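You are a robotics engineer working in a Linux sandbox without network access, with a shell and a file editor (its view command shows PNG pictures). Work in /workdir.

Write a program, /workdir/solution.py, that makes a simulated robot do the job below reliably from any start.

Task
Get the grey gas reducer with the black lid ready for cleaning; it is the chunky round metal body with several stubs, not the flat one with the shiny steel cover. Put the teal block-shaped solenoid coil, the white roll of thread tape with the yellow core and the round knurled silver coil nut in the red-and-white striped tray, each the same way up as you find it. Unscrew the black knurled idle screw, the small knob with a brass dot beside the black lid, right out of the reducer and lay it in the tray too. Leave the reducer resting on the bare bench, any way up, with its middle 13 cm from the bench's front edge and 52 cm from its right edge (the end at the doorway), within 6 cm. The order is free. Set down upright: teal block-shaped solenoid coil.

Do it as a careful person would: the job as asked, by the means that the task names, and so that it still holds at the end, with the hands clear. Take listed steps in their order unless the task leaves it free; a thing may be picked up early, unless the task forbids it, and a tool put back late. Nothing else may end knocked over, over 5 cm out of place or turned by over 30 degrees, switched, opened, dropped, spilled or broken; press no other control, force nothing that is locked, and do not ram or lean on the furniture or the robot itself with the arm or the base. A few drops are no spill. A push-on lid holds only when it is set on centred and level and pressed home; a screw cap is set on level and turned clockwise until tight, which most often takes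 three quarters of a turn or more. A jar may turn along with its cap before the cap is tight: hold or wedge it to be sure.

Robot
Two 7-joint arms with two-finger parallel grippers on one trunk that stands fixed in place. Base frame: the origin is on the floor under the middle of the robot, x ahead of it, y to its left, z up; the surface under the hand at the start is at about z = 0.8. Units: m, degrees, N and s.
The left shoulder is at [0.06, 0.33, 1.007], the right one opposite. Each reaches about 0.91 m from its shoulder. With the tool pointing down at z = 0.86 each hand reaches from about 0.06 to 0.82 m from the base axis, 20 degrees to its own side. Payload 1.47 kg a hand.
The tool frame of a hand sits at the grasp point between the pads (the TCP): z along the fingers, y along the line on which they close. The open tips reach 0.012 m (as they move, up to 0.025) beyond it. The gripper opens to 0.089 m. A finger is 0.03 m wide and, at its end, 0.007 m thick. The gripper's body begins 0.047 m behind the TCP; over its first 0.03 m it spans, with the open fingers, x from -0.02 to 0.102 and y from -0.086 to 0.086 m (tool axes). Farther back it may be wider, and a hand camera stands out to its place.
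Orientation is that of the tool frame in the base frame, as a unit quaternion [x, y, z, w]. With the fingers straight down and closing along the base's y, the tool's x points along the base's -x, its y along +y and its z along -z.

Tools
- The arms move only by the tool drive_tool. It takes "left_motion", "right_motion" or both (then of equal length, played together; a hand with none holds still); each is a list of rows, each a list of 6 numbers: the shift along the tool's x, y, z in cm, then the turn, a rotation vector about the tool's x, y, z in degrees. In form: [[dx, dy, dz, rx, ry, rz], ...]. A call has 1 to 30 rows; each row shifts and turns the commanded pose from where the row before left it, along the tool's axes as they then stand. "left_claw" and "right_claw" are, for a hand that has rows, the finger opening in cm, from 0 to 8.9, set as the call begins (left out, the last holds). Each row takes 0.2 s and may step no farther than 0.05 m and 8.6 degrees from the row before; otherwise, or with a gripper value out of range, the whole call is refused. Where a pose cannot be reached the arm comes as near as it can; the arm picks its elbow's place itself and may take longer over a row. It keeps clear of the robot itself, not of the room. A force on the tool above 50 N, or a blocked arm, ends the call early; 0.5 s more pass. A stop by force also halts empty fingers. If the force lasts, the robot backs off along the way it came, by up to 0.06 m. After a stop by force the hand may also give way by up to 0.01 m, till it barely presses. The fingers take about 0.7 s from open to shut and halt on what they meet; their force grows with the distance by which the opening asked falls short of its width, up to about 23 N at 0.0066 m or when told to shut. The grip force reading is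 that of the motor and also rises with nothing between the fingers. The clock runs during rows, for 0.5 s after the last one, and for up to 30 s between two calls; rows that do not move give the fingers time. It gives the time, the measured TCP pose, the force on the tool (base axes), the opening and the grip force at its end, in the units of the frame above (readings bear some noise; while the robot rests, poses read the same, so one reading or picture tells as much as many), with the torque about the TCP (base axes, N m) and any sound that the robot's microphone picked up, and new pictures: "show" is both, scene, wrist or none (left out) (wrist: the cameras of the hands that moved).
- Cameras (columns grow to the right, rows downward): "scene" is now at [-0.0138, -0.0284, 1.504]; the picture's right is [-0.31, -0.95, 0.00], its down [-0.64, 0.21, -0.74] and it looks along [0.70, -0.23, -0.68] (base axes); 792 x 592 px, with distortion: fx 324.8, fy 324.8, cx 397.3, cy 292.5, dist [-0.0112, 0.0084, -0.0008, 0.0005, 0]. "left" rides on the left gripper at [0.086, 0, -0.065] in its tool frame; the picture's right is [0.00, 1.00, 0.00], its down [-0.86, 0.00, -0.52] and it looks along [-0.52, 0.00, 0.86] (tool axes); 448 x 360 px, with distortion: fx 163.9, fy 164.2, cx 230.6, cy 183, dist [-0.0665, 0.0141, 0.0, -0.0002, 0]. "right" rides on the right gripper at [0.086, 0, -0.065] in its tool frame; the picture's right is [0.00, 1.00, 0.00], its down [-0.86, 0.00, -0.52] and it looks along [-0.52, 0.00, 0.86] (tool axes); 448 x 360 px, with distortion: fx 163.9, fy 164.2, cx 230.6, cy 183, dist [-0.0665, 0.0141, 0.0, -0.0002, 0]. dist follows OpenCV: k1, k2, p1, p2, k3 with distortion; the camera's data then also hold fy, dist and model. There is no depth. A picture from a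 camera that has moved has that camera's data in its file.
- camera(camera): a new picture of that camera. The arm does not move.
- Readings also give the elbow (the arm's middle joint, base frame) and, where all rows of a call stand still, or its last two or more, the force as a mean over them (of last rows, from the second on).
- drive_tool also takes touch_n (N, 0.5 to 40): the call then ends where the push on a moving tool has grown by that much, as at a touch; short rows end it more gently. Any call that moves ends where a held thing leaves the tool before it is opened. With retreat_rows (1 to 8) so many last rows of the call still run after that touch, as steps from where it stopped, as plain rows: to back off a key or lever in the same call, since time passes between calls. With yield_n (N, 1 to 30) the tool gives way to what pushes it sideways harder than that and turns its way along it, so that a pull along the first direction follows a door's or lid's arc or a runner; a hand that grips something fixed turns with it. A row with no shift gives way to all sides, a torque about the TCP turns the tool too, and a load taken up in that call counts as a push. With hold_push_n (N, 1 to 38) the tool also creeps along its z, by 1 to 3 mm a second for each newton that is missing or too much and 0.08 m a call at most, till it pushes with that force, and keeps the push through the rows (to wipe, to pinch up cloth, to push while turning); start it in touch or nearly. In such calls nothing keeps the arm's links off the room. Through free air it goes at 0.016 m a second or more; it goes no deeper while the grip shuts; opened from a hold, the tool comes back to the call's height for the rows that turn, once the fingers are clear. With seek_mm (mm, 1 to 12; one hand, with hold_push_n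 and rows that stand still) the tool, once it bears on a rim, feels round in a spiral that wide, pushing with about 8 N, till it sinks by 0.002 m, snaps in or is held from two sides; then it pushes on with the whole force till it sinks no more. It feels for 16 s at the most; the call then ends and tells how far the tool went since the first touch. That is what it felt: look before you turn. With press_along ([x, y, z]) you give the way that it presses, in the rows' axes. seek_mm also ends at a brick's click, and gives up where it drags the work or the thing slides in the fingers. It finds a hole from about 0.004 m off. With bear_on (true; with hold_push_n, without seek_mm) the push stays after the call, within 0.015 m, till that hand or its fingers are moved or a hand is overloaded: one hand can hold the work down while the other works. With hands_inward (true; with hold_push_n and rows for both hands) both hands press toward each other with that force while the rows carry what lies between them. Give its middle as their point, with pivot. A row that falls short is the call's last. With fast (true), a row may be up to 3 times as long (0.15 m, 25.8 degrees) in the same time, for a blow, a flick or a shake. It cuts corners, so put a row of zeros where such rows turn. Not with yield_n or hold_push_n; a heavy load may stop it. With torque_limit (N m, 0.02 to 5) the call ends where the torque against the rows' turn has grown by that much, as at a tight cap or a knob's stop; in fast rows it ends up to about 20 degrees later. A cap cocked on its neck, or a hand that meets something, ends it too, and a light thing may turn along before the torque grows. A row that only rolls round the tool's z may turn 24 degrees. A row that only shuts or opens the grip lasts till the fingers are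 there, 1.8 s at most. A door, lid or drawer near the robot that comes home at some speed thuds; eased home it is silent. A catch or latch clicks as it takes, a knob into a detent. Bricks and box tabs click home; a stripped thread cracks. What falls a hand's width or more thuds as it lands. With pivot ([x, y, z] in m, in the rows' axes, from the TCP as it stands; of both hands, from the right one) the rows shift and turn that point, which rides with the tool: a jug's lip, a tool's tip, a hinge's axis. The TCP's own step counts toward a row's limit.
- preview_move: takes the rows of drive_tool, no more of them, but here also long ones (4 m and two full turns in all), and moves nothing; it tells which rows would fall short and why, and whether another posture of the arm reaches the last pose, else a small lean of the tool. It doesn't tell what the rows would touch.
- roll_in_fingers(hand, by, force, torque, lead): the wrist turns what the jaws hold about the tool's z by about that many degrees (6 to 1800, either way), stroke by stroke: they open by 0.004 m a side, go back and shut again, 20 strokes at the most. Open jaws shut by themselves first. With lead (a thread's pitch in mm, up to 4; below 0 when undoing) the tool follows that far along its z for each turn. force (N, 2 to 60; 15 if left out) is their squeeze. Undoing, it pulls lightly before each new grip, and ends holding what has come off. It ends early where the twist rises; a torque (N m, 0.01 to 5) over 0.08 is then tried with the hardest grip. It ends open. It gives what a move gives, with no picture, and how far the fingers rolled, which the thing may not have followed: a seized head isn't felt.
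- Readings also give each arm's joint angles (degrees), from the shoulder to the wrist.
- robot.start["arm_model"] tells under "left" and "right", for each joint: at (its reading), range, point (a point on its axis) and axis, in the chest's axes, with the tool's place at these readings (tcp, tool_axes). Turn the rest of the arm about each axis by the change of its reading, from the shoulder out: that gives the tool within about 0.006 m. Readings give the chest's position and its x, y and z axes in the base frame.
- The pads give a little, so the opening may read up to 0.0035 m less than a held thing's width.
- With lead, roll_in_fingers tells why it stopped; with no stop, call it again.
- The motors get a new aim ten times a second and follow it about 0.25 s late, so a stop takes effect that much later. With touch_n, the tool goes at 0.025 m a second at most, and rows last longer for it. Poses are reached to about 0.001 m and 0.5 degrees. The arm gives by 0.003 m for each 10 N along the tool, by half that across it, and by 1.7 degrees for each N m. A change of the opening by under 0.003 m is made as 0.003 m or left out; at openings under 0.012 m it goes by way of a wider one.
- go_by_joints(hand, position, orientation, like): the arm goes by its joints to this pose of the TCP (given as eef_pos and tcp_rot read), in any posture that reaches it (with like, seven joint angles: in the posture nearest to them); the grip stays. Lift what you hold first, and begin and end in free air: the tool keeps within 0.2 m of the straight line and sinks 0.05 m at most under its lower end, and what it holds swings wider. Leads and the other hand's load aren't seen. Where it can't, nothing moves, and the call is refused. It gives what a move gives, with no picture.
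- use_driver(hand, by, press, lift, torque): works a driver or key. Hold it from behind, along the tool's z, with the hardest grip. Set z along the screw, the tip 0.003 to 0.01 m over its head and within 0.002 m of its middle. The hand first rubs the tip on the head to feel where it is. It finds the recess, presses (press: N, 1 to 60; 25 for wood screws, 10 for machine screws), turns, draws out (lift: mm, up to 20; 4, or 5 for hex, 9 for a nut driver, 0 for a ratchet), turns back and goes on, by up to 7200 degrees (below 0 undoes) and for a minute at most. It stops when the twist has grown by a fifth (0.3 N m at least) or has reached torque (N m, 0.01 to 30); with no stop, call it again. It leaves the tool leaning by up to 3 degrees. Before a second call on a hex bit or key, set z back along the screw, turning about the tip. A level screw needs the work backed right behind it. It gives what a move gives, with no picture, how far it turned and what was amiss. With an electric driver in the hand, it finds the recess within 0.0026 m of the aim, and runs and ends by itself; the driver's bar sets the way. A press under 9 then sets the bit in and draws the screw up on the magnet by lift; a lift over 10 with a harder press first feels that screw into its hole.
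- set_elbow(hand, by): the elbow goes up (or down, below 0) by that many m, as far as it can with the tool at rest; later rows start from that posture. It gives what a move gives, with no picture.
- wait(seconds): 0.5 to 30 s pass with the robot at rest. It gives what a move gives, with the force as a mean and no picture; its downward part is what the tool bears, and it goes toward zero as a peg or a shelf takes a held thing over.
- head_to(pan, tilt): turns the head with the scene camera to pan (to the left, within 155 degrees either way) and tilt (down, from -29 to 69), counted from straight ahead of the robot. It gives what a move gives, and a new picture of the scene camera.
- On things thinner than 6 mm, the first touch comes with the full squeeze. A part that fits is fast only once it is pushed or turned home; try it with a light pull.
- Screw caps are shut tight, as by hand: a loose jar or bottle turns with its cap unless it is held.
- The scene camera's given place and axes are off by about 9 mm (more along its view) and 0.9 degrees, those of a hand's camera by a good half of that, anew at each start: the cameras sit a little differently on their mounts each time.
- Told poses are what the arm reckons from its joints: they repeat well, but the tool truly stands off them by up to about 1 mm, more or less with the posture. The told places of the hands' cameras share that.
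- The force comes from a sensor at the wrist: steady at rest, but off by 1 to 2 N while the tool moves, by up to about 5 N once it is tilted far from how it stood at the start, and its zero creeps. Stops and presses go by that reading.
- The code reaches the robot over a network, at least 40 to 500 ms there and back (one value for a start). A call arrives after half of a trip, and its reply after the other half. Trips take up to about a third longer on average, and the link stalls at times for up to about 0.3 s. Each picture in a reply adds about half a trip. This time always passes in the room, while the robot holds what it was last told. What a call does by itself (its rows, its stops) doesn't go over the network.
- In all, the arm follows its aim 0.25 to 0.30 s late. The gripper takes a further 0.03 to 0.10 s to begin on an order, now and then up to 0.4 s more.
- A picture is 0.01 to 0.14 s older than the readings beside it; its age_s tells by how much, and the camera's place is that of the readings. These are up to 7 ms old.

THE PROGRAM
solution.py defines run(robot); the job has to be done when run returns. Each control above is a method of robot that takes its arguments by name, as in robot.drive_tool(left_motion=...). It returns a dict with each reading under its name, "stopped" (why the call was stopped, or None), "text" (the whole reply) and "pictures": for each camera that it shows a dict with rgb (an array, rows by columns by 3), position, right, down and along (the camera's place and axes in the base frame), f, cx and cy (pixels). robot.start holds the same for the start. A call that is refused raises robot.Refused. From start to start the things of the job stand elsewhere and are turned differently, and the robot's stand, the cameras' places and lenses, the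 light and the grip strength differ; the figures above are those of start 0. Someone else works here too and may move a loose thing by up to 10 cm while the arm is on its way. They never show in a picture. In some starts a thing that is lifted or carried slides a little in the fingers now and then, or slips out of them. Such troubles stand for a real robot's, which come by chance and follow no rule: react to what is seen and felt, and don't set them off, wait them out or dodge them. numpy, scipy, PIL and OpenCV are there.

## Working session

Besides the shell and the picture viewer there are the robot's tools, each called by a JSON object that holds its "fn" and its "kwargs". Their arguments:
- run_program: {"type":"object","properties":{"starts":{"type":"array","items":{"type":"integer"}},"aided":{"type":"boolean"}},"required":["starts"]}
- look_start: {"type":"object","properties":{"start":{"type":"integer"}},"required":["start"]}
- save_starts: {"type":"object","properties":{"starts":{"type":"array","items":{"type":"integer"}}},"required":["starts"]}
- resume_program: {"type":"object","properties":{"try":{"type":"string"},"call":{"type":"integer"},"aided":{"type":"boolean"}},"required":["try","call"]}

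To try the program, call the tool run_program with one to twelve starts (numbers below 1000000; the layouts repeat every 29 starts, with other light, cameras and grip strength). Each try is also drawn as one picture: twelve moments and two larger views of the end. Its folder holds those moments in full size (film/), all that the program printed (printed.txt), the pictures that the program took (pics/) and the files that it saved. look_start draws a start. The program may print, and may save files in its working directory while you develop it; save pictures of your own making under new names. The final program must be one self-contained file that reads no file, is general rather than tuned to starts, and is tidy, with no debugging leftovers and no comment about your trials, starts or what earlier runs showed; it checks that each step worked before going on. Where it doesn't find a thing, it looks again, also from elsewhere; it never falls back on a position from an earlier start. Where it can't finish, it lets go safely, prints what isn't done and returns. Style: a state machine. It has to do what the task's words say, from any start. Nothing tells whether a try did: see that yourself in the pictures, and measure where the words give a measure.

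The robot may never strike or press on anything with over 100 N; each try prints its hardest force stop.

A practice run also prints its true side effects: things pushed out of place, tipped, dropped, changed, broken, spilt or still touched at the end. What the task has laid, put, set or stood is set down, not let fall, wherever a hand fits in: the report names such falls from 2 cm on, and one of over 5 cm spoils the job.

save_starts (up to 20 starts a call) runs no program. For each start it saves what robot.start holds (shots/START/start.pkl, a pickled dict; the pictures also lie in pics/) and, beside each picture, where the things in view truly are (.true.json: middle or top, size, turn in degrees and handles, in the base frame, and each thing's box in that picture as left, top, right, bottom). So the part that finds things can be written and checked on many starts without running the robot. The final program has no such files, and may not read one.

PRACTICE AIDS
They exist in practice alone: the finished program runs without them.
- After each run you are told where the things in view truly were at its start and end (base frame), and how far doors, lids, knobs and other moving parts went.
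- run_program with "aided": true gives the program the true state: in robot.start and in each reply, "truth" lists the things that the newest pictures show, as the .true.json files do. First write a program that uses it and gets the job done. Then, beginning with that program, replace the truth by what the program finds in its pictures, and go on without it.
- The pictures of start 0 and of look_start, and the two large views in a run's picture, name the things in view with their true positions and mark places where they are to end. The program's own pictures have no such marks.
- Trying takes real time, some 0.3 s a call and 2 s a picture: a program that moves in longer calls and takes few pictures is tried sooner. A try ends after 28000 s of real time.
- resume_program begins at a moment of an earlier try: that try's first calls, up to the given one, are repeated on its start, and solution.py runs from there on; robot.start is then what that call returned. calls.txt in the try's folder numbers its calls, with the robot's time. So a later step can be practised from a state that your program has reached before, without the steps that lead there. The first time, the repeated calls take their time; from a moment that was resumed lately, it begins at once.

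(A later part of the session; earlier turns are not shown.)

```bash
cd /workdir; sed -n 1,520p solution.py
```

```text
"""Gets the gas reducer ready for cleaning: small parts and idle screw into the tray, reducer to its place."""
import itertools
from collections import Counter, namedtuple
from enum import Enum, auto

import cv2
import numpy as np
from scipy import ndimage
from scipy.optimize import least_squares
from scipy.spatial import cKDTree
from scipy.spatial.transform import Rotation

BENCH_Z = 0.8
MAT_Z = BENCH_Z + 0.005
GOAL_FROM_CORNER = np.array([0.13, 0.52, 0.0])  # from the front edge, from the right edge
X, Y, Z = np.eye(3)
STILL = [0.0] * 6

Pose = namedtuple("Pose", "p R")


class Setback(Exception):
    """A step did not come out as planned."""


class NoWay(Setback):
    """No move was found that gets a hand to its aim; nothing has moved."""


# ---------------------------------------------------------------- geometry

def unit(v):
    v = np.asarray(v, float)
    return v / np.linalg.norm(v, axis=-1, keepdims=True)


def wrap(angle, period=360.0):
    return (angle + period / 2) % period - period / 2


def level(azimuth):
    """The level unit vector that points to this azimuth."""
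    return np.array([np.cos(np.radians(azimuth)), np.sin(np.radians(azimuth)), 0.0])


def azimuth_of(v):
    return float(np.degrees(np.arctan2(v[1], v[0])))


def turn_about(axis, angle):
    x, y, z = axis
    k = np.array([[0, -z, y], [z, 0, -x], [-y, x, 0]])
    a = np.radians(angle)
    return np.eye(3) + np.sin(a) * k + (1 - np.cos(a)) * k @ k


def rz(angle):
    return turn_about(Z, angle)


def rotation_vector(R):
    return Rotation.from_matrix(R).as_rotvec(degrees=True)


def frame(z, x):
    z = unit(z)
    x = unit(x - z * (z @ x))
    return np.column_stack([x, np.cross(z, x), z])


def downward(heading, tilt=0.0):
    """Fingers down, hand camera toward heading; a tilt lifts the camera and points the fingers that way."""
    t = np.radians(tilt)
    return frame(np.sin(t) * level(heading) - np.cos(t) * Z, level(heading))


def swing(z):
    """The shortest rotation that takes straight down to z."""
    axis = np.cross(-Z, z)
    if np.linalg.norm(axis) < 1e-6:
        return np.eye(3)
    return turn_about(unit(axis), np.degrees(np.arccos(np.clip(-z[2], -1, 1))))


def heading_of(R):
    return azimuth_of(swing(R[:, 2]).T @ R[:, 0])


def tilt_of(R):
    return float(np.degrees(np.arccos(np.clip(R[2, 2], -1, 1))))


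def placed(points, pose):
    return points @ pose.R.T + pose.p


def compose(base, pose):
    return Pose(placed(pose.p, base), base.R @ pose.R)


def inverted(pose):
    return Pose(-pose.R.T @ pose.p, pose.R.T)


def relative(pose, base):
    return compose(inverted(base), pose)


def shifted(pose, by):
    return Pose(pose.p + by, pose.R)


def at_height(pose, z):
    return Pose(np.append(pose.p[:2], z), pose.R)


def backed(pose, distance):
    return shifted(pose, -distance * pose.R[:, 2])


def gap(a, b):
    """Distance and angle between two poses."""
    return np.linalg.norm(a.p - b.p), np.linalg.norm(rotation_vector(a.R.T @ b.R))


def between(a, b, step, turn, yaw=None):
    """Poses on the straight way from a to b; yaw is the change of heading, by default the shortest."""
    start = heading_of(a.R)
    if yaw is None:
        yaw = wrap(heading_of(b.R) - start)
    lean = np.degrees(np.arccos(np.clip(a.R[:, 2] @ b.R[:, 2], -1, 1)))
    count = int(np.ceil(max(np.linalg.norm(b.p - a.p) / step, (abs(yaw) + 1.3 * lean) / turn, 1)))
    return [Pose(a.p + (b.p - a.p) * t,
                 swing(unit(a.R[:, 2] * (1 - t) + b.R[:, 2] * t)) @ downward(start + yaw * t))
            for t in np.arange(1, count + 1) / count]


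# ---------------------------------------------------------------- the things

# A thing's frame has its origin in its middle; the screw's lies in its knob and the tray's in its foot. The x axis
# runs along the tray, toward the coil's terminals and toward the screw's tip.
# A part's step is the angle between the ways in which it can be gripped, its slot the place in the tray meant for it.
Part = namedtuple("Part", "width height step slot")
PARTS = {"tape": Part(0.055, 0.016, 15, (0.002, 0.0)),
         "coil": Part(0.036, 0.039, 90, (-0.050, 0.0)),
         "nut": Part(0.020, 0.013, 15, (0.058, 0.022)),
         "screw": Part(0.0186, 0.0186, 90, (0.046, -0.016))}
ROUND_PARTS = ("tape", "nut")
KNOB_HALF, SCREW_TIP, THREAD_LENGTH, STROKE_LEAD = 0.007, 0.025, 0.011, 0.001 / 6
TRAY_FLOOR, TRAY_RIM = 0.002, 0.021
TRAY_INSIDE, TRAY_OUTSIDE = np.array([0.085, 0.044]), np.array([0.096, 0.056])  # half lengths

# The reducer has its z along the stubs and the screw, and its lid facing -y. It rests on the rim of its drum and
# two rear pins, which gives it this stance on a level top.
REDUCER_STANCE = Pose(0.052 * Z, turn_about(X, -61))
KNOB_TOP = np.array([0.0718, -0.0342, 0.0645])
DRUM_GRIP, DRUM_WIDTH = np.array([0.004, -0.026, 0.025]), 0.075
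# Its cylinders in mm: the axis, the other two coordinates of the axis, the two ends, the radius.
REDUCER_CYLINDERS = [
    ("y", (3.5, -20.5), -48, 2, 69), ("y", (3.5, -20.5), 2, 6, 72), ("y", (3.5, -20.5), -58, -48, 66),
    ("y", (71.8, 18.5), -59, 4, 13.7), ("y", (71.8, 18.5), -63.5, -59, 7),
    ("z", (71.8, -34.2), 18, 64.5, 10), ("z", (3.5, -23), 45, 66, 12.5),
    ("z", (40.5, -23), 30, 53, 14), ("z", (40.5, -23), 53, 93, 7.8),
    ("z", (-33.5, -23), 30, 53, 14), ("z", (-33.5, -23), 53, 93, 7.8),
    ("z", (-70, -26), 0, 55, 13), ("z", (-70, -26), 55, 94, 6),
    ("y", (32.3, 10.5), 6, 30, 8), ("y", (32.3, 10.5), 30, 63.5, 4),
    ("y", (-25, 10), 6, 30, 10), ("y", (-25, 10), 30, 62, 4),
] + [("y", 73.3 * level(bolt)[:2] + (3.5, -20.5), -55, 6, 5) for bolt in range(0, 360, 60)]


def cylinder_surface(radius, low, high, spacing=0.003):
    """Points on a cylinder round the z axis."""
    rings = [(radius, z) for z in np.linspace(low, high, int((high - low) / spacing) + 2)]
    rings += itertools.product(np.linspace(0, radius, int(radius / spacing) + 2)[:-1], (low, high))
    return np.array([r * level(azimuth) + z * Z for r, z in rings
                     for azimuth in np.linspace(0, 360, int(2 * np.pi * r / spacing) + 1, endpoint=False)])


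def box_surface(low, high, spacing=0.003):
    axes = [np.linspace(a, b, int((b - a) / spacing) + 2) for a, b in zip(low, high)]
    grid = np.stack(np.meshgrid(*axes), -1).reshape(-1, 3)
    return grid[(np.isclose(grid, low) | np.isclose(grid, high)).any(1)]


def reducer_surface():
    points = []
    for axis, (a, b), low, high, radius in REDUCER_CYLINDERS:
        shell = cylinder_surface(radius, low, high, 4.0) + [a, b, 0]
        points.append(shell[:, [0, 2, 1]] if axis == "y" else shell)
    return np.vstack(points) / 1000


def tray_surface():
    (a, b), (c, d) = TRAY_INSIDE, TRAY_OUTSIDE
    walls = [box_surface((a, -d, 0.0), (c, d, TRAY_RIM)), box_surface((-c, b, 0.0), (c, d, TRAY_RIM))]
    return np.vstack(walls + [wall * [-1, -1, 1] for wall in walls])


SURFACES = {
    "tape": cylinder_surface(0.0275, -0.008, 0.008),
    "nut": cylinder_surface(0.0105, -0.0065, 0.0065),
    "coil": np.vstack([box_surface((-0.020, -0.018, -0.0195), (0.020, 0.018, 0.0195)),
                       box_surface((0.020, -0.011, 0.007), (0.031, 0.011, 0.011))]),
    "screw": np.vstack([cylinder_surface(0.0093, -0.007, 0.007), cylinder_surface(0.0035, 0.007, 0.025)])[:, ::-1],
    "tray": tray_surface(),
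    "reducer": reducer_surface(),
}
# What the hands keep away from, as seen from the bench's corner: the clutter at its back and the door post.
SURROUNDINGS = np.vstack([box_surface((0.66, 0.0, 0.0), (0.661, 1.0, 0.5), 0.02),
                          box_surface((0.45, -0.1, 0.0), (0.66, 0.0, 0.6), 0.02)])


def foot_of(name, pose):
    """The height of a thing's lowest point."""
    return placed(SURFACES[name], pose)[:, 2].min()


def standing(name, R, point):
    """The pose of a thing that is turned by R and has its foot on the level of this point, its middle above it."""
    return Pose(point - foot_of(name, Pose(np.zeros(3), R)) * Z, R)


def as_spheres(points, every=3):
    return np.column_stack([points[::every], np.zeros(len(points[::every]))])


class Obstacles:
    """The surfaces of known things and further points, for keeping clear of them."""

    def __init__(self, poses, points=()):
        surfaces = [placed(SURFACES[name], pose) for name, pose in poses.items()]
        self.tree = cKDTree(np.vstack([*surfaces, *points, np.zeros(3)]))

    def clearance(self, spheres, poses):
        """The least distance of the spheres (x, y, z, radius) from any thing, over these poses."""
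        centres = np.stack([placed(spheres[:, :3], pose) for pose in poses])
        return float((np.minimum(self.tree.query(centres, distance_upper_bound=0.1)[0], 0.1) - spheres[:, 3]).min())


# ---------------------------------------------------------------- the arms

CAMERA_PLACE = np.array([0.086, 0.0, -0.065])
CAMERA_AXIS = unit([-0.518, 0.0, 0.855])
WIDE_OPEN = 0.089


def fingertip(opening):
    """How far the tips reach beyond the TCP: the fingers swing forward as they shut."""
    return np.sqrt(0.055 ** 2 - (opening / 2 - 0.009) ** 2) - 0.030


def hand_shape(opening):
    """Fingers, knuckles, body, camera and wrist as spheres (x, y, z, radius) in the tool frame."""
    half, tip = min(opening, WIDE_OPEN) / 2, fingertip(min(opening, WIDE_OPEN))
    spheres = [(x, side * (half + r), z, r) for x in (-0.011, 0.0, 0.011) for side in (-1, 1)
               for z, r in ((tip - 0.004, 0.004), (tip - 0.014, 0.005), (tip - 0.026, 0.007), (tip - 0.040, 0.009))]
    spheres += [(0.0, y, -0.067, 0.020) for y in np.linspace(-1, 1, 7) * (half + 0.026)]
    spheres += [(x, y, -0.062, 0.015) for x in (0.035, 0.06, 0.087) for y in (-0.012, 0.012)]
    spheres += [(x, y, -0.087, 0.012) for x in (-0.032, 0.032) for y in np.linspace(-0.05, 0.05, 6)]
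    spheres += [(0.0, y, -0.125, 0.045) for y in (-0.025, 0.025)]
    spheres += [(0.0, 0.0, z, 0.048) for z in (-0.17, -0.21, -0.25)]
    return np.array(spheres)


def looking_at(target, eye, heading):
    """The tool pose whose camera is at eye and looks at target."""
    R = frame(np.asarray(target) - eye, level(heading)) @ frame(CAMERA_AXIS, level(0)).T
    return Pose(np.asarray(eye) - R @ CAMERA_PLACE, R)


class Link:
    """The robot together with its newest readings."""

    def __init__(self, robot):
        self.robot = robot
        self.reading = robot.start

    def call(self, control, **arguments):
        try:
            self.reading = getattr(self.robot, control)(**arguments)
        except self.robot.Refused as refusal:
            raise Setback(f"{control} was refused: {refusal}") from refusal
        return self.reading

    @property
    def has_dropped(self):
        return "left the tool" in (self.reading.get("stopped") or "")


class Arm:
    """One arm: its kinematics, its moves and its camera."""

    def __init__(self, link, name):
        self.link, self.name = link, name
        self.side = 1 if name == "left" else -1
        start = link.robot.start
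        model = start["arm_model"][name]
        axes, chest = np.array(start["chest axes"]).T, np.array(start["chest position"])
        self.zero = np.array(model["at"], float)
        self.limits = np.array(model["range"], float)
        self.points = np.array(model["point"]) @ axes.T + chest
        self.axes = unit(np.array(model["axis"]) @ axes.T)
        self.tool = Pose(axes @ model["tcp"] + chest, axes @ np.array(model["tool_axes"]).T)
        self.shoulder = self.points[0]
        self.ready = Pose(self.shoulder + 0.45 * level(-25 * self.side) + 0.06 * Z, downward(-25 * self.side))
        self.rest = Pose(self.shoulder + 0.45 * level(35 * self.side) + 0.09 * Z, downward(35 * self.side))
        self.camera_error = None

    # readings

    def read(self, key):
        return np.array(self.link.reading[f"{self.name}_{key}"], float)

    @property
    def pose(self):
        return Pose(self.read("eef_pos"), Rotation.from_quat(self.read("tcp_rot")).as_matrix())

    @property
    def joints(self):
        return self.read("joint angles")

    @property
    def opening(self):
        return float(self.read("opening"))

    @property
    def force(self):
        return self.read("mean force" if f"{self.name}_mean force" in self.link.reading else "force")

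    def look(self, load=None):
        """A new picture of the hand's camera; load is the surface of a held thing, in the tool frame."""
        picture = self.link.robot.camera(camera=self.name)["pictures"][self.name]
        pieces = hand_outline(self.opening) + ([] if load is None else [load])
        return View(picture, [placed(piece, self.pose) for piece in pieces], self.camera_error)

    # kinematics

    def forward(self, joints):
        R, shift, points, axes = np.eye(3), np.zeros(3), [], []
        for axis, point, angle in zip(self.axes, self.points, joints - self.zero):
            points.append(R @ point + shift)
            axes.append(R @ axis)
            turn = turn_about(axis, angle)
            shift = shift + R @ (point - turn @ point)
            R = R @ turn
        return Pose(R @ self.tool.p + shift, R @ self.tool.R), np.array(points), np.array(axes)

    def inverse(self, pose, joints, rounds=30):
        """Joint angles near the given ones that reach the pose clear of all limits, or None."""
        low, high = self.limits[:, 0] + 5, self.limits[:, 1] - 5
        low[3], high[3] = 33, 168  # the elbow neither stretched nor folded shut
        for _ in range(rounds):
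            now, points, axes = self.forward(joints)
            error = np.concatenate([pose.p - now.p, 0.25 * np.radians(rotation_vector(pose.R @ now.R.T))])
            if np.linalg.norm(error) < 5e-4:
                return joints
            jacobian = np.vstack([np.cross(axes, now.p - points).T, 0.25 * axes.T])
            for _ in range(3):
                step = np.degrees(jacobian.T @ np.linalg.solve(jacobian @ jacobian.T + 2e-4 * np.eye(6), error))
                blocked = ((joints <= low) & (step < 0)) | ((joints >= high) & (step > 0))
                if not blocked.any():
                    break
                jacobian[:, blocked] = 0
            joints = np.clip(joints + step * min(1, 20 / max(abs(step).max(), 1e-9)), low, high)
        return None

    def bearing(self, pose):
        """The azimuth of the wrist as seen from the shoulder."""
        return azimuth_of(backed(pose, 0.25).p - self.shoulder)

    def posture(self, pose, needed=False):
        """An elbow-up posture for the pose, or None. The wrist bends upward only for a pose that is needed."""
        bearing = self.bearing(pose)
        roll = np.clip(wrap(8 + self.side * (heading_of(pose.R) - bearing)), -160, 160)
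        joints = self.inverse(pose, np.array([-self.side * bearing, 20, 0, 105, 0, 60, roll]))
        return None if joints is None or joints[5] < (-70 if needed else -20) or abs(joints[2]) > 100 else joints

    def winding(self, pose, joints):
        """The heading of the pose, counted on through full turns as the last joint is."""
        expected = self.bearing(pose) + self.side * (joints[6] - 8)
        return expected + wrap(heading_of(pose.R) - expected)

    def follows(self, poses, joints):
        """The posture after following these poses from the given one, or None if one is out of reach."""
        for pose in poses:
            if joints is not None:
                joints = self.inverse(pose, joints, rounds=15)
        return joints

    # moves

    def rows(self, rows, opening=None, **options):
        """Plays rows; returns why they were stopped, or None."""
        options[f"{self.name}_motion"] = rows
        if opening is not None:
            options[f"{self.name}_claw"] = round(100 * min(opening, WIDE_OPEN), 2)
        return self.link.call("drive_tool", **options)["stopped"]

    def play(self, poses, opening=None, **options):
        """Goes through the poses, one a row; returns why it was stopped, or None."""
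        (p, R), rows = self.pose, []
        for pose in poses:
            shift = np.round(100 * R.T @ (pose.p - p), 2)
            turn = np.round(rotation_vector(R.T @ pose.R), 2)
            rows.append([*shift.tolist(), *turn.tolist()])
            p, R = p + R @ shift / 100, R @ Rotation.from_rotvec(turn, degrees=True).as_matrix()
        for first in range(0, len(rows), 30):
            stopped = self.rows(rows[first:first + 30], opening, **options)
            if stopped:
                return stopped
        return None

    def go(self, goal, step=0.04, turn=7.0, yaw=None, opening=None):
        """A straight move through free air."""
        self.arrive(between(self.pose, goal, step, turn, yaw), opening)

    def arrive(self, poses, opening=None):
        stopped = self.play(poses, opening)
        distance, angle = gap(self.pose, poses[-1])
        if stopped or distance > 0.008 or angle > 4:
            raise Setback(stopped or f"the {self.name} hand fell short of its aim")

    def feel(self, goal, force=2.5):
        """Creeps toward the goal; returns whether something was touched on the way."""
        return bool(self.play(between(self.pose, goal, 0.003, 2.0), touch_n=force))

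    def grip(self, opening):
        self.rows([STILL] * 5, opening)
        return self.opening

    def within_reach(self, pose):
        """The pose, drawn in toward the shoulder as far as it takes to reach it."""
        inward = -level(azimuth_of(pose.p - self.shoulder))
        drawn = (shifted(pose, distance * inward) for distance in np.arange(0.0, 0.3, 0.04))
        return next((near for near in drawn if self.posture(near) is not None), pose)

    def route(self, goal, obstacles, shape):
        """The lowest way to the goal that the arm can follow with room to spare round the hand."""
        here, joints = self.pose, self.posture(goal, needed=True)
        if joints is None:
            raise NoWay(f"the {self.name} hand cannot reach its aim")
        yaw = self.winding(goal, joints) - self.winding(here, self.joints)
        wanted = min(0.035, obstacles.clearance(shape, [here, goal]) - 0.002)
        ways = []
        for rise in (None, 0.0, 0.04, 0.08, 0.13, 0.19):
            if rise is None:
                way = between(here, goal, 0.035, 7.0, yaw)
            else:
                height = max(here.p[2], goal.p[2]) + rise
                leave, reach = (self.within_reach(at_height(pose, height)) for pose in (here, goal))
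                way = (between(here, leave, 0.03, 7.0) + [leave] + between(leave, reach, 0.035, 7.0, yaw)
                       + [reach] + between(reach, goal, 0.03, 7.0))
            ways.append((obstacles.clearance(shape, way), way))
            if ways[-1][0] >= wanted and self.follows(way[1::2], self.joints) is not None:
                return way
        for room, way in sorted(ways, key=lambda option: -option[0]):
            if room > 0.004 and self.follows(way[1::2], self.joints) is not None:
                return way
        raise NoWay(f"the {self.name} hand has no free way to its aim")

    def travel(self, goal, obstacles, opening=None, load=None):
        """Goes to a pose in free air, round the things that are known; load is the surface of a held thing."""
        shape = hand_shape(max(self.opening, opening or 0.0))
        if load is not None:
            return self.arrive(self.route(goal, obstacles, np.vstack([shape, as_spheres(load)])))
        if self.is_wound():
            self.unwind(obstacles)
        try:
            way = self.route(goal, obstacles, shape)
        except NoWay:
            if self.posture(goal, needed=True) is None:
                raise
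            self.unwind(obstacles)
            way = self.route(goal, obstacles, shape)
        return self.arrive(way, opening)

    def jump(self, goal):
        """Goes by the joints from one pose high above the bench to another, ending with the elbow up."""
        joints = self.posture(goal)
        if joints is None:
            raise NoWay(f"the {self.name} hand cannot reach its aim")
        stopped = self.link.call("go_by_joints", hand=self.name, position=goal.p.tolist(), like=joints.tolist(),
                                 orientation=Rotation.from_matrix(goal.R).as_quat().tolist())["stopped"]
        if stopped:
            raise Setback(stopped)

    def is_wound(self):
        """Whether the shoulder has wound itself toward its limits, or the wrist has flipped over."""
        joints = self.joints
        return abs(joints[[0, 2, 4]]).max() > 100 or joints[5] < -10

    def unwind(self, obstacles):
        """Takes the empty hand up and back, and from there to the ready posture."""
        try:
            way = self.route(self.ready, obstacles, hand_shape(self.opening))
        except NoWay:
            way = between(self.pose, self.within_reach(at_height(self.pose, self.ready.p[2])), 0.03, 7.0)
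        self.play(way)
        if self.pose.p[2] < self.ready.p[2] - 0.06:
            raise Setback(f"the {self.name} hand did not get clear of the bench")
        self.jump(self.ready)

    def park(self, obstacles):
        if gap(self.pose, self.rest)[0] > 0.02:
            self.travel(self.rest, obstacles)


# ---------------------------------------------------------------- pictures

def hand_outline(opening):
    """The corners of the convex pieces of the gripper that its own camera sees, in the tool frame."""
    half, tip = min(opening, WIDE_OPEN) / 2, fingertip(min(opening, WIDE_OPEN))
    pieces = []
    for side in (-1, 1):
        for corners in (((half - 0.001, tip + 0.001), (half + 0.009, tip + 0.001), (half - 0.002, tip - 0.045),
                         (half + 0.016, tip - 0.045)),
                        ((half - 0.002, tip - 0.039), (half + 0.019, tip - 0.039), (0.008, -0.066),
                         (half + 0.036, -0.066))):
            pieces.append(np.array([(x, side * y, z) for x in (-0.017, 0.017) for y, z in corners]))
    return pieces + [np.array(list(itertools.product((-0.037, 0.037), (-0.07, 0.07), (-0.048, -0.075))))]
```

```bash
cd /workdir; sed -n 520,1020p solution.py
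```

```text
    return pieces + [np.array(list(itertools.product((-0.037, 0.037), (-0.07, 0.07), (-0.048, -0.075))))]


class View:
    """A picture with the camera that took it; hidden lists convex things (as points) that block its sight."""

    def __init__(self, picture, hidden, error=None):
        self.rgb = np.ascontiguousarray(picture["rgb"], np.uint8)
        self.K = np.array([[picture["f"], 0, picture["cx"]],
                           [0, picture.get("fy", picture["f"]), picture["cy"]], [0, 0, 1]], float)
        self.dist = np.array(picture.get("dist", np.zeros(5)), float)
        u, _, vt = np.linalg.svd(np.column_stack([picture["right"], picture["down"], picture["along"]]))
        self.told = Pose(np.array(picture["position"], float), u @ vt)
        red, green, blue = np.moveaxis(cv2.GaussianBlur(np.float32(self.rgb), (0, 0), 0.6) + 8, -1, 0)
        self.tones = np.log(np.dstack([(red + green + blue) / 3, (red + green) / (2 * blue), red / green]))
        self.hidden = hidden
        self.correct(np.zeros(6) if error is None else error)

    def correct(self, error):
        """Applies the camera's mounting error: a shift and a rotation vector in its own axes."""
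        self.p, self.R = compose(self.told, Pose(error[:3], Rotation.from_rotvec(error[3:]).as_matrix()))
        self.free = np.zeros(self.rgb.shape[:2], np.float32)
        self.free[2:-2, 2:-2] = 1
        for points in self.hidden:
            cv2.fillConvexPoly(self.free, cv2.convexHull(self.project(points).astype(np.int32)), 0)

    def sample(self, points):
        """The tones (light, yellow, red) at a table of points, and whether each of them is in sight."""
        pixels = np.float32(self.project(points))
        return (cv2.remap(self.tones, pixels, None, cv2.INTER_LINEAR),
                cv2.remap(self.free, pixels, None, cv2.INTER_LINEAR))

    def project(self, points):
        q = (points - self.p) @ self.R
        depth = np.maximum(q[..., 2], 1e-3)
        x, y = np.clip(q[..., 0] / depth, -3, 3), np.clip(q[..., 1] / depth, -3, 3)
        k1, k2, p1, p2 = self.dist[:4]
        r2 = x * x + y * y
        gain = 1 + k1 * r2 + k2 * r2 * r2
        u = x * gain + 2 * p1 * x * y + p2 * (r2 + 2 * x * x)
        v = y * gain + p1 * (r2 + 2 * y * y) + 2 * p2 * x * y
        return np.stack([u * self.K[0, 0] + self.K[0, 2], v * self.K[1, 1] + self.K[1, 2]], -1)

    def directions(self, pixels):
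        """The lines of sight through these pixels, in the camera's axes."""
        flat = cv2.undistortPointsIter(np.asarray(pixels, float).reshape(-1, 1, 2), self.K, self.dist, None, None,
                                       (cv2.TERM_CRITERIA_COUNT, 20, 0)).reshape(-1, 2)
        return np.column_stack([flat, np.ones(len(flat))])


def matched_directions(views):
    """For each pair of views, the lines of sight to the details that both show."""
    sift, details = cv2.SIFT_create(1200, contrastThreshold=0.012), []
    for view in views:
        grey = cv2.cvtColor(view.rgb, cv2.COLOR_RGB2GRAY)
        grey = np.uint8(255 * np.clip(grey / np.percentile(grey, 99.5), 0, 1) ** 0.6)
        points, descriptors = sift.detectAndCompute(grey, cv2.erode(np.uint8(view.free), np.ones((21, 21))))
        if len(points) >= 10:
            pixels = np.array([point.pt for point in points]) - 0.25  # SIFT's places are a quarter pixel off
            details.append((view.told, view.directions(pixels), descriptors))
    for (a, rays_a, of_a), (b, rays_b, of_b) in itertools.combinations(details, 2):
        pairs = np.array([(best.queryIdx, best.trainIdx) for best, second in cv2.BFMatcher().knnMatch(of_a, of_b, 2)
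                          if best.distance < 0.72 * second.distance])
        if len(pairs) and np.linalg.norm(a.p - b.p) > 0.02:
            yield a, b, rays_a[pairs[:, 0]], rays_b[pairs[:, 1]]


def mounting_error(views):
    """How a hand's camera really sits: the correction that makes the lines of sight to common details meet."""
    matches, scale = list(matched_directions(views)), np.repeat([0.005, 0.01], 3)

    def misses(x):
        mount = Pose(x[:3] * scale[0], Rotation.from_rotvec(x[3:] * scale[3]).as_matrix())
        pixels = [0.3 * x]
        for a, b, rays_a, rays_b in matches:
            a, b = compose(a, mount), compose(b, mount)
            normal_a, normal_b = np.cross(b.p - a.p, rays_a @ a.R.T), np.cross(b.p - a.p, rays_b @ b.R.T)
            slope = np.hypot(*(np.linalg.norm((n @ c.R)[:, :2], axis=1) for n, c in ((normal_b, a), (normal_a, b))))
            pixels.append((normal_a * (rays_b @ b.R.T)).sum(1) / slope * views[0].K[0, 0])
        return np.concatenate(pixels)

    x = np.zeros(6)
    for tolerance in (2.0, 0.6, 0.3):
        x = least_squares(misses, x, loss="cauchy", f_scale=tolerance).x
    if (abs(misses(x)) < 0.7).sum() < 100:
        raise Setback("too few details were seen twice to calibrate the camera")
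    return x * scale


# ---------------------------------------------------------------- matching edges

# A thing is known by its edges. Each sample of an edge has a point, the direction out of its face, the face's normal,
# the change of tones to expect (as weights), and whether it only shows where the face is on the thing's outline.
Edges = namedtuple("Edges", "points outward facing contrast outline")
LIGHT, YELLOW, RED = np.eye(3)


def edge_samples(points, outward, facing, contrast, outline):
    count = len(points)
    vectors = (np.broadcast_to(vector, (count, 3)) for vector in (outward, facing, contrast))
    return Edges(np.asarray(points) / 1000, *vectors, np.full(count, outline))


def circle(centre, facing, radius, contrast, count=20, outline=False):
    """The edge of a round face; sizes in mm."""
    axes, angles = frame(facing, Y if abs(facing[0]) > 0.9 else X), np.arange(count) * 2 * np.pi / count
    outward = np.outer(np.cos(angles), axes[:, 0]) + np.outer(np.sin(angles), axes[:, 1])
    return edge_samples(np.array(centre) + radius * outward, outward, facing, contrast, outline)


def line(start, end, outward, facing, contrast, count, outline=False):
    return edge_samples(np.linspace(start, end, count), outward, facing, contrast, outline)


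def rectangle(centre, u, v, contrast, count, outline=False):
    """The edge of the face that spans centre ± u ± v; sizes in mm."""
    centre, facing = np.array(centre, float), unit(np.cross(u, v))
    return joined(*(line(centre + out - 0.8 * along, centre + out + 0.8 * along, unit(out), facing, contrast, count,
                         outline) for out, along in ((u, v), (-u, v), (v, u), (-v, u))))


def joined(*edges):
    return Edges(*(np.concatenate(column) for column in zip(*edges)))


def silhouette(top, foot):
    """The outline of an upright thing, from the edges of its top and of its underside."""
    return joined(top, foot._replace(outward=foot.facing, facing=foot.outward))


def evidence(edges, poses, views, spread=0.0):
    """For each pose, how many samples of the edges show in the views, and how many are in sight."""
    turns = np.array([pose.R.T for pose in poses])
    points = edges.points @ turns + np.array([pose.p for pose in poses])[:, None]
    outward, facing = edges.outward @ turns, edges.facing @ turns
    shown = in_sight = 0.0
    for view in views:
        distance = np.linalg.norm(view.p - points, axis=-1, keepdims=True)
        toward = (view.p - points) / distance
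        frontal, sideways = (facing * toward).sum(-1, keepdims=True), (outward * toward).sum(-1, keepdims=True)
        across = (frontal * outward - sideways * facing) / np.hypot(frontal, sideways)
        reach = across * np.maximum(spread, 1.2 * distance / view.K[0, 0])
        (inside, free_inside), (outside, free_outside) = view.sample(points - reach), view.sample(points + reach)
        weight = np.where(edges.outline[:, None], np.clip(0.5 - 8 * sideways, 0, 1) * np.clip(0.5 + 8 * frontal, 0, 1),
                          np.clip(3 * frontal - 0.3, 0, 1))[..., 0] * free_inside * free_outside
        shown = shown + (weight * np.tanh(((inside - outside) * edges.contrast).sum(-1))).sum(1)
        in_sight = in_sight + weight.sum(1)
    return shown, in_sight


def agreement(edges, poses, views, spread=0.0, doubt=0.1):
    """For each pose, how well the edges show in the views: 1 for all of them clearly, 0 for chance. Doubt marks down
    the poses of which little is in sight."""
    shown, in_sight = evidence(edges, poses, views, spread)
    return shown / (in_sight + doubt * len(edges.points))


def refine(edges, pose, views, freedom, spread=0.0):
    """Climbs to the best agreement nearby. freedom names what may change: x, y, z, and a, b, c for turns about them."""
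    size = np.sqrt(((edges.points - edges.points.mean(0)) ** 2).sum(1).mean())
    pivot = edges.points.mean(0)
    axes = np.eye(6)[["xyzabc".index(letter) for letter in freedom]]
    pairs = [a + sign * b for a, b in itertools.combinations(axes, 2) for sign in (-1, 1)]
    moves = np.vstack([axes, *pairs])
    moves = np.vstack([np.zeros(6), moves, -moves])
    step = max(spread, 0.001)
    for _ in range(60):
        turned = Rotation.from_rotvec(moves[:, 3:] * step / size).as_matrix() @ pose.R
        poses = [Pose(pose.p + step * move[:3] + (pose.R - R) @ pivot, R) for move, R in zip(moves, turned)]
        scores = agreement(edges, poses, views, spread)
        best = int(np.argmax(scores))
        pose = poses[best]
        if best == 0:
            step /= 2
            if step < max(spread / 3, 0.00012):
                break
    return pose, float(scores[best])


def scan(edges, views, low, high, height, spread, count=10):
    """The best few places between the corners low and high for edges that lie flat at this height."""
    cell = 0.7 * spread
    margin = int(abs(edges.points[:, :2]).max() / cell) + 3
    xs, ys = (np.arange(a - margin * cell, b + margin * cell, cell) for a, b in zip(low, high))
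    grid = np.stack([*np.meshgrid(xs, ys, indexing="ij"), np.full((len(xs), len(ys)), height)], -1)
    samples = [view.sample(grid) for view in views]
    seen = sum(free for _, free in samples)
    tones = sum(tones * free[..., None] for tones, free in samples) / np.maximum(seen, 1e-3)[..., None]
    tones[seen < 0.9] = np.nan

    def window(offset):
        i, j = margin + np.round(offset[:2] / cell).astype(int)
        return tones[i:i + len(xs) - 2 * margin, j:j + len(ys) - 2 * margin]

    score = sum(np.nan_to_num(np.tanh((window(point - spread * out) - window(point + spread * out)) @ contrast))
                for point, out, contrast in zip(edges.points, edges.outward, np.float32(edges.contrast)))
    peaks = np.argwhere((score == ndimage.maximum_filter(score, 7)) & (score > 0.15 * len(edges.points)))
    peaks = peaks[np.argsort(-score[tuple(peaks.T)])[:count]] + margin
    return [np.array([xs[i], ys[j], height]) for i, j in peaks]


# ---------------------------------------------------------------- finding the things

# A look of a thing: its edges; a mark on it, and the flat blob as which the mark shows from above; how roughly
# (m) the blob is looked for; the attitudes that the thing may lie in and the step (degrees) in which they are turned;
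# what a fit may change; the least agreement that counts as seen.
Look = namedtuple("Look", "edges mark blob spread attitudes step freedom least")
UPRIGHT = [np.eye(3)]


def blob(radius, contrast):
    return circle((0, 0, 0), Z, radius, contrast)


def dark_cylinder(radius, half):
    return silhouette(*(circle(half * end, end, radius, -3 * LIGHT, 24, outline=True) for end in (Z, -Z)))


def tape_look():
    edges = joined(circle(8 * Z, Z, 18.5, 3 * YELLOW, 32), circle(8 * Z, Z, 13.3, -2 * LIGHT, 12),
                   circle(8 * Z, Z, 28, 2 * LIGHT, 24, outline=True))
    return Look(edges, 0.008 * Z, blob(18, 3 * YELLOW), 0.004, UPRIGHT + [turn_about(X, 35)], 30, "xyzab", 0.5)


def coil_looks():
    x, y, z = 19.4 * X, 17.6 * Y, 18.6 * Z
    faces = [rectangle(sign * centre, sign * u, v, -3 * RED, 4, outline=True)
             for centre, u, v in ((z, x, y), (x, y, z), (y, z, x)) for sign in (-1, 1)]
    terminals = [rectangle((26.6, side * 8, 10), 4.1 * X, 3.1 * Y, LIGHT + YELLOW, 2) for side in (-1, 1)]
    edges = joined(circle(20 * Z, Z, 12, 3 * RED, 24), circle(20 * Z, Z, 5.3, -2 * LIGHT, 16), *faces, *terminals)
    tipped = [turn_about(X, 90), turn_about(X, -90), turn_about(Y, -90), turn_about(Y, 69)]
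    return [Look(edges, 0.02 * Z, blob(12, 3 * RED), 0.003, UPRIGHT, 10, "xyzabc", 0.45),
            Look(edges, np.zeros(3), blob(21, -2 * RED), 0.006, tipped, 15, "xyzabc", 0.45)]


def nut_looks():
    """Light on a dark ground, where the middle circle speaks against a spanner's ring, or dark in the tray."""
    top = 6.5 * Z
    hole = circle(top, Z, 3.7, -3 * LIGHT)
    light = joined(hole, circle(top, Z, 7.2, 1.5 * LIGHT, 10), circle(top, Z, 11, 3 * LIGHT, 24))
    dark = joined(hole, dark_cylinder(11, 6.5))
    return [Look(light, top / 1000, light, 0.002, UPRIGHT, 360, "xyz", 0.5),
            Look(dark, np.zeros(3), blob(11, -3 * LIGHT), 0.004, UPRIGHT, 360, "xyz", 0.45)]


def screw_look(knob):
    edges = joined(rectangle((0, 0, 0), 7.5 * X, 9.3 * Y, knob, 5),
                   rectangle(18.3 * X, 6.3 * X, 3.3 * Y, 4 * YELLOW, 7))
    return Look(edges, 0.0183 * X, blob(4, 4 * YELLOW), 0.003, UPRIGHT, 15, "xyzc", 0.4)


def tray_look():
    edges = silhouette(rectangle(21 * Z, 99 * X, 55.6 * Y, 1.5 * (LIGHT + RED), 24, outline=True),
                       rectangle(0 * Z, -96 * X, 53 * Y, 1.5 * (LIGHT + RED), 24, outline=True))
    return Look(edges, 0.01 * Z, blob(80, LIGHT), 0.032, UPRIGHT, 10, "xyzc", 0.46)


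def reducer_look():
    plug = np.array([71.5, -61.4, 20.8])
    bores = [joined(circle(centre, Z, inner, -2 * LIGHT, 12), circle(centre, Z, outer, 2 * LIGHT, 12, outline=True))
             for centre, inner, outer in (((41.1, -22.1, 93.9), 3.8, 8.0), ((-32.3, -22.3, 94.9), 3.4, 7.7),
                                          ((3.8, -21.5, 68.0), 7.9, 14.4))]
    bolts = [circle(centre, -Y, 3.7, 2 * LIGHT, 6)
             for centre in ((75.6, -54.4, -18.4), (40.4, -53.9, 44.9), (-31.9, -54.0, 45.6))]
    edges = joined(*bores, *bolts, circle(plug, -Y, 8, 2 * YELLOW + LIGHT))
    rolled = [turn_about(Y, roll) @ REDUCER_STANCE.R for roll in range(-12, 13, 4)]  # a pin may stand on the mat
    return Look(edges, plug / 1000, blob(7, 2 * YELLOW + LIGHT), 0.003, rolled, 3, "xyzabc", 0.43)


LOOKS = {"tray": [tray_look()], "reducer": [reducer_look()], "tape": [tape_look()], "coil": coil_looks(),
         "nut": nut_looks(), "screw": [screw_look(-3 * LIGHT), screw_look(3 * LIGHT)]}
KNOB, TRAY = dark_cylinder(9.0, 6.5), LOOKS["tray"][0].edges
BENCH_END = line(0 * X, 300 * X, -Y, Z, -LIGHT, 40)


def settled(name, pose):
    """The pose without a slight lean that is only noise, and not sunk into the bench."""
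    if tilt_of(pose.R) < 12:
        yaw = azimuth_of(pose.R[:, 0])
        pose = Pose(pose.p, rz(yaw % 180 if name == "tray" else yaw))
    return pose if name == "reducer" else shifted(pose, max(BENCH_Z - foot_of(name, pose), 0.0) * Z)


def best_fit(name, starts, views, others):
    """Fits the starts (look, pose, spread); of those that show well enough, rest on something and lie in no other
    thing, the one of which most shows."""
    solids = Obstacles({other: pose for other, pose in others.items() if name != other and "tray" not in (name, other)})
    best, most = None, 0.0
    for look, pose, spread in starts:
        freedom = [way for way in look.freedom if len(views) > 1 or way in "xyc"]  # one view tells no height
        while spread > 0.0015:
            pose, spread = refine(look.edges, pose, views, freedom, spread)[0], spread / 2.5
        pose, score = refine(look.edges, pose, views, freedom)
        shown = evidence(look.edges, [pose], views)[0][0]
        if (score > look.least and shown > max(most, 0.1 * min(len(views), 3) * len(look.edges.points))
                and -0.008 < foot_of(name, pose) - BENCH_Z < 0.03
                and solids.clearance(np.zeros((1, 4)), [pose]) > 0.009):
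            best, most = pose, shown
    return None if best is None else settled(name, best)


def track(name, pose, views, others, strictness):
    """Where a thing is if it is still about at this pose, else None."""
    looks = [look._replace(least=strictness * look.least) for look in LOOKS[name]]
    return best_fit(name, [(look, pose, 0.003) for look in looks], views, others)


def search(name, views, low, high, others):
    """Where a thing is between the corners low and high, or None."""
    starts = []
    for look in LOOKS[name]:
        guesses = []
        for attitude in look.attitudes:
            height = placed(look.mark, standing(name, attitude, (BENCH_Z + 0.003) * Z))[2]
            turns = [rz(yaw) @ attitude for yaw in range(0, 360, look.step)]
            for mark in scan(look.blob, views, low, high, height, look.spread):
                poses = [Pose(mark - R @ look.mark, R) for R in turns]
                scores = agreement(look.edges, poses, views, look.spread, doubt=0.7)
                peaks = np.flatnonzero(scores >= np.maximum(np.roll(scores, 1), np.roll(scores, -1)))
                guesses += [(scores[peak], poses[peak]) for peak in peaks]
        guesses.sort(key=lambda guess: -guess[0])
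        starts += [(look, pose, look.spread) for _, pose in guesses[:6 + 2 * len(look.attitudes)]]
    return best_fit(name, starts, views, others)


def shows(edges, pose, view, spread):
    """Whether these edges are at this pose, give or take the spread."""
    return agreement(edges, [pose], [view], spread)[0] > 0.3


def find_corner(views, low, high):
    """The bench's front right corner, with x along its right edge, or None. That edge is dark against the floor; the
    front edge is the line square to it across which the tones change most, whichever way."""
    fits = [refine(BENCH_END, Pose(point, np.eye(3)), views, "yc", 0.005)
            for point in scan(BENCH_END, views, low, high, BENCH_Z, 0.008)]
    end, score = max(fits, key=lambda fit: fit[1], default=(None, 0.0))
    if score < 0.3:
        return None
    inward = end.R[:, 0]
    corners = end.p + np.outer(np.arange(low[0], high[0], 0.002) - end.p[0], inward)
    lines = corners[:, None] + np.outer(np.arange(0.01, 0.6, 0.004), end.R[:, 1])
    shown = in_sight = 0.0
    for view in views:
        (inside, free_inside), (outside, free_outside) = (view.sample(lines + by * inward) for by in (0.005, -0.005))
        change = ndimage.uniform_filter1d((inside - outside) * (free_inside * free_outside)[..., None], 15, axis=1)
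        shown = shown + np.tanh(np.linalg.norm(change * (2, 8, 8), axis=-1)).sum(1)
        in_sight = in_sight + (free_inside * free_outside).sum(1)
    scores = shown / (in_sight + lines.shape[1])
    return Pose(corners[np.argmax(scores)], end.R) if scores.max() > 0.5 else None


# ---------------------------------------------------------------- planning

Grasp = namedtuple("Grasp", "arm pose width opening loose")  # loose: good only for moving the part as it lies
# A thing in the fingers: its surface in the tool frame, the tool's pose in the frame of the thing as it will rest,
# and, after a loose grasp, the attitude in which it is to be set down again.
Hold = namedtuple("Hold", "name width load tool lying", defaults=[None])
GRASP_PLAY, TIGHT_PLAY, RELEASE_PLAY, KNOB_PLAY = 0.020, 0.008, 0.007, 0.013  # the fingers' gap beyond a thing's width
# By how much of its top a tall part is taken: as a rule, where the tray's wall is in the way, and to stand it up.
GRIP_BAND, NARROW_BAND, WIDE_BAND = 0.020, 0.011, 0.032
HOVER = 0.075
KNOB_DEPTH = 0.017  # from the TCP to the top of the knob while it is screwed in


def is_upright(pose):
    return tilt_of(pose.R) < 1


def in_tray(pose, tray):
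    return bool((abs(relative(pose, tray).p[:2]) < TRAY_INSIDE).all())


def hold_of(name, pose, tool, width, loose=False):
    load = placed(SURFACES[name], relative(pose, tool))
    return Hold(name, width, load, relative(tool, pose), pose.R if loose else None)


def drawn_screw(width):
    """The screw as it comes out of the reducer. It is laid down tip first, leaning, and sinks onto its side."""
    middle = KNOB_DEPTH - THREAD_LENGTH + KNOB_HALF
    load = placed(SURFACES["screw"], Pose(middle * Z, turn_about(Y, -90)))
    tip = Pose(SCREW_TIP * X + (0.002 - PARTS["screw"].height / 2) * Z, downward(0, 40))
    return Hold("screw", width, load, backed(tip, middle + SCREW_TIP))


def knob_grip(reducer):
    """The tool pose from which a stroke begins; the fingers pass the next stub at both ends of it."""
    return compose(reducer, Pose(KNOB_TOP + KNOB_DEPTH * Z, downward(0) @ rz(50)))


def drum_grip(reducer):
    return compose(reducer, Pose(DRUM_GRIP, downward(0)))


def above_bench(hand, pose):
    body = hand[hand[:, 2] < -0.04]
    return (placed(body[:, :3], pose)[:, 2] - body[:, 3]).min() > MAT_Z + 0.005


def shuts_freely(tool, width, play, obstacles):
    """Whether nothing else would get between the fingers along with the part."""
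    return all(obstacles.clearance(hand_shape(width + share * play), [tool]) > 0 for share in (0.0, 0.5))


def seated(name, pose, R, up, band, play):
    """Grasps (tool pose, width, by how much the pads reach past the middle) turned by R that take a part by a band at
    its top; up points to that top. They go as deep as the ground allows, both here and where it is set down."""
    points = SURFACES[name] @ pose.R.T
    across, heights = points @ R[:, 1], points @ up
    width = np.ptp(across)
    middle = up * (heights.max() - min(band, np.ptp(heights)) / 2) + R[:, 1] * (across.min() + across.max()) / 2
    aside = np.linspace(-0.011, 0.011, 23)
    depth = np.full(len(aside), 0.013)
    for top, deepest in ((Z, np.inf), (up, band / 2)):
        slope, height = top @ R, ((middle - points) @ top).max()
        corners = 0.015 * abs(slope[0]) + aside * slope[0] + ((width + play) / 2 + 0.007) * abs(slope[1])
        depth = np.minimum(depth, (min(height - 0.002, deepest) - corners) / -slope[2])
    reach = np.minimum(depth, 0.015 - abs(aside))
    for i in {int(np.argmax(reach - 0.01 * abs(aside))), 0, 3, len(aside) - 4, len(aside) - 1}:
        if reach[i] > 0.002:
            tool = Pose(pose.p + middle - R @ [aside[i], 0, fingertip(width) - depth[i]], R)
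            yield tool, width, reach[i] - 0.1 * abs(aside[i])


def part_grasps(name, pose, loose, arms, obstacles):
    """The grasps that have room round a part, the best first."""
    axes, options = np.eye(3) if loose else pose.R, []
    as_it_is, tall = loose or is_upright(pose), PARTS[name].height > GRIP_BAND
    bands = (GRIP_BAND, NARROW_BAND if as_it_is else WIDE_BAND) if tall else (GRIP_BAND,)
    for heading, tilt in itertools.product(range(0, 360, 15 if loose else PARTS[name].step),
                                           (0, 15, 30, 45) if as_it_is else range(-20, 75, 10)):
        R = axes @ downward(heading, tilt)
        lean, seats = 180 - tilt_of(R), []
        for band, play in itertools.product(bands, (GRASP_PLAY, TIGHT_PLAY)) if lean < 75 else ():
            for tool, width, reach in seated(name, pose, R, axes[:, 2], band, play):
                hand = hand_shape(width + play)
                room = obstacles.clearance(hand, [backed(tool, back) for back in (0.0, 0.012, 0.025, 0.05, HOVER)])
                if room > 0.001 and above_bench(hand, tool) and shuts_freely(tool, width, play, obstacles):
                    cost = 2 * (width - play - band) - min(room, 0.025) - 2 * min(reach, 0.006)
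                    seats.append((cost + 0.0002 * (abs(tilt) + lean), tool, width, play))
        for arm in arms if seats else ():
            cost, tool, width, play = min(seats, key=lambda seat: seat[0])
            twist = abs(wrap(heading_of(R) - arm.bearing(tool)))
            if twist < 160:
                cost += 0.00005 * twist + 0.012 * (arm.side > 0)
                options.append((cost, Grasp(arm, tool, width, width + play, loose)))
    return [grasp for _, grasp in sorted(options, key=lambda option: option[0])]


def places(name, ground, wanted, limits, attitudes, obstacles, margin=0.003):
    """Free poses for a thing on the level of ground, within limits of it and near wanted; each with a cost."""
    steps = np.arange(-40, 41) * max(0.004, margin / 3)
    grid = np.add(wanted, np.stack(np.meshgrid(steps, steps), -1).reshape(-1, 2))
    grid = grid[(abs(grid) <= limits).all(1)]
    body, found, points = as_spheres(SURFACES[name]), [], 0
    resting = [standing(name, ground.R @ attitude, np.zeros(3)) for attitude in attitudes]
    for offset in grid[np.argsort(np.linalg.norm(grid - wanted, axis=1))]:
        poses = [shifted(pose, placed(np.append(offset, 0), ground)) for pose in resting]
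        rooms = [obstacles.clearance(body, [pose]) for pose in (poses[:1] if name in ROUND_PARTS else poses)]
        found += [(pose, 0.15 * np.linalg.norm(offset - wanted) - min(room, 0.005))
                  for pose, room in zip(poses, itertools.cycle(rooms)) if room > margin]
        points += max(rooms) > margin
        if points == 24:
            break
    return found


def tray_places(name, tray, obstacles):
    part, turns = PARTS[name], range(0, 360, PARTS[name].step)
    return places(name, shifted(tray, TRAY_FLOOR * Z), part.slot, TRAY_INSIDE - part.width / 2,
                  [rz(turn) for turn in turns], obstacles)


def reducer_places(goal, obstacles):
    attitudes = [rz(turn) @ REDUCER_STANCE.R for turn in (198, 183, 213)]
    return places("reducer", goal, (0, 0), (0.025, 0.036), attitudes, obstacles)


def spare_places(name, lying, corner, obstacles):
    """Places along the front of the bench where a part has room to be taken anew, upright or lying as given."""
    attitudes = [rz(turn) @ (np.eye(3) if lying is None else lying) for turn in range(0, 360, 30)]
    strip = compose(corner, Pose(np.array([0.15, 0.33, 0.0]), np.eye(3)))
    return places(name, strip, (0.0, 0.15), (0.05, 0.26), attitudes, obstacles, 0.05)


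def carry_way(arm, start, joints, release, hold, obstacles):
    """The lowest clear way from start to a pose above the release, or None."""
    end = arm.posture(release)
    if end is None:
        return None
    if hold.name == "reducer":
        step, turn, lowest = 0.012, 3.0, 0.015
    else:  # so high that a part that has slid to the fingers' ends still passes the tray's rim
        step, turn, lowest = 0.02, 5.0, TRAY_RIM - 0.007 + min(PARTS[hold.name].height, GRIP_BAND)
    straight = [start] + between(start, release, step, turn, arm.winding(release, end) - arm.winding(start, joints))
    feet = np.array([placed(hold.load, pose)[:, 2].min() for pose in straight]) - MAT_Z
    sinking = np.clip(1 - np.arange(len(straight)) / max(len(straight) / 2, 4), 0, 1)
    shape = np.vstack([hand_shape(hold.width), as_spheres(hold.load)])
    for lift in np.arange(lowest, 0.12, 0.008):
        rises = lift + max(feet[0] - lift, 0) * sinking - feet
        way = [shifted(pose, rise * Z) for pose, rise in zip(straight, rises)]
```

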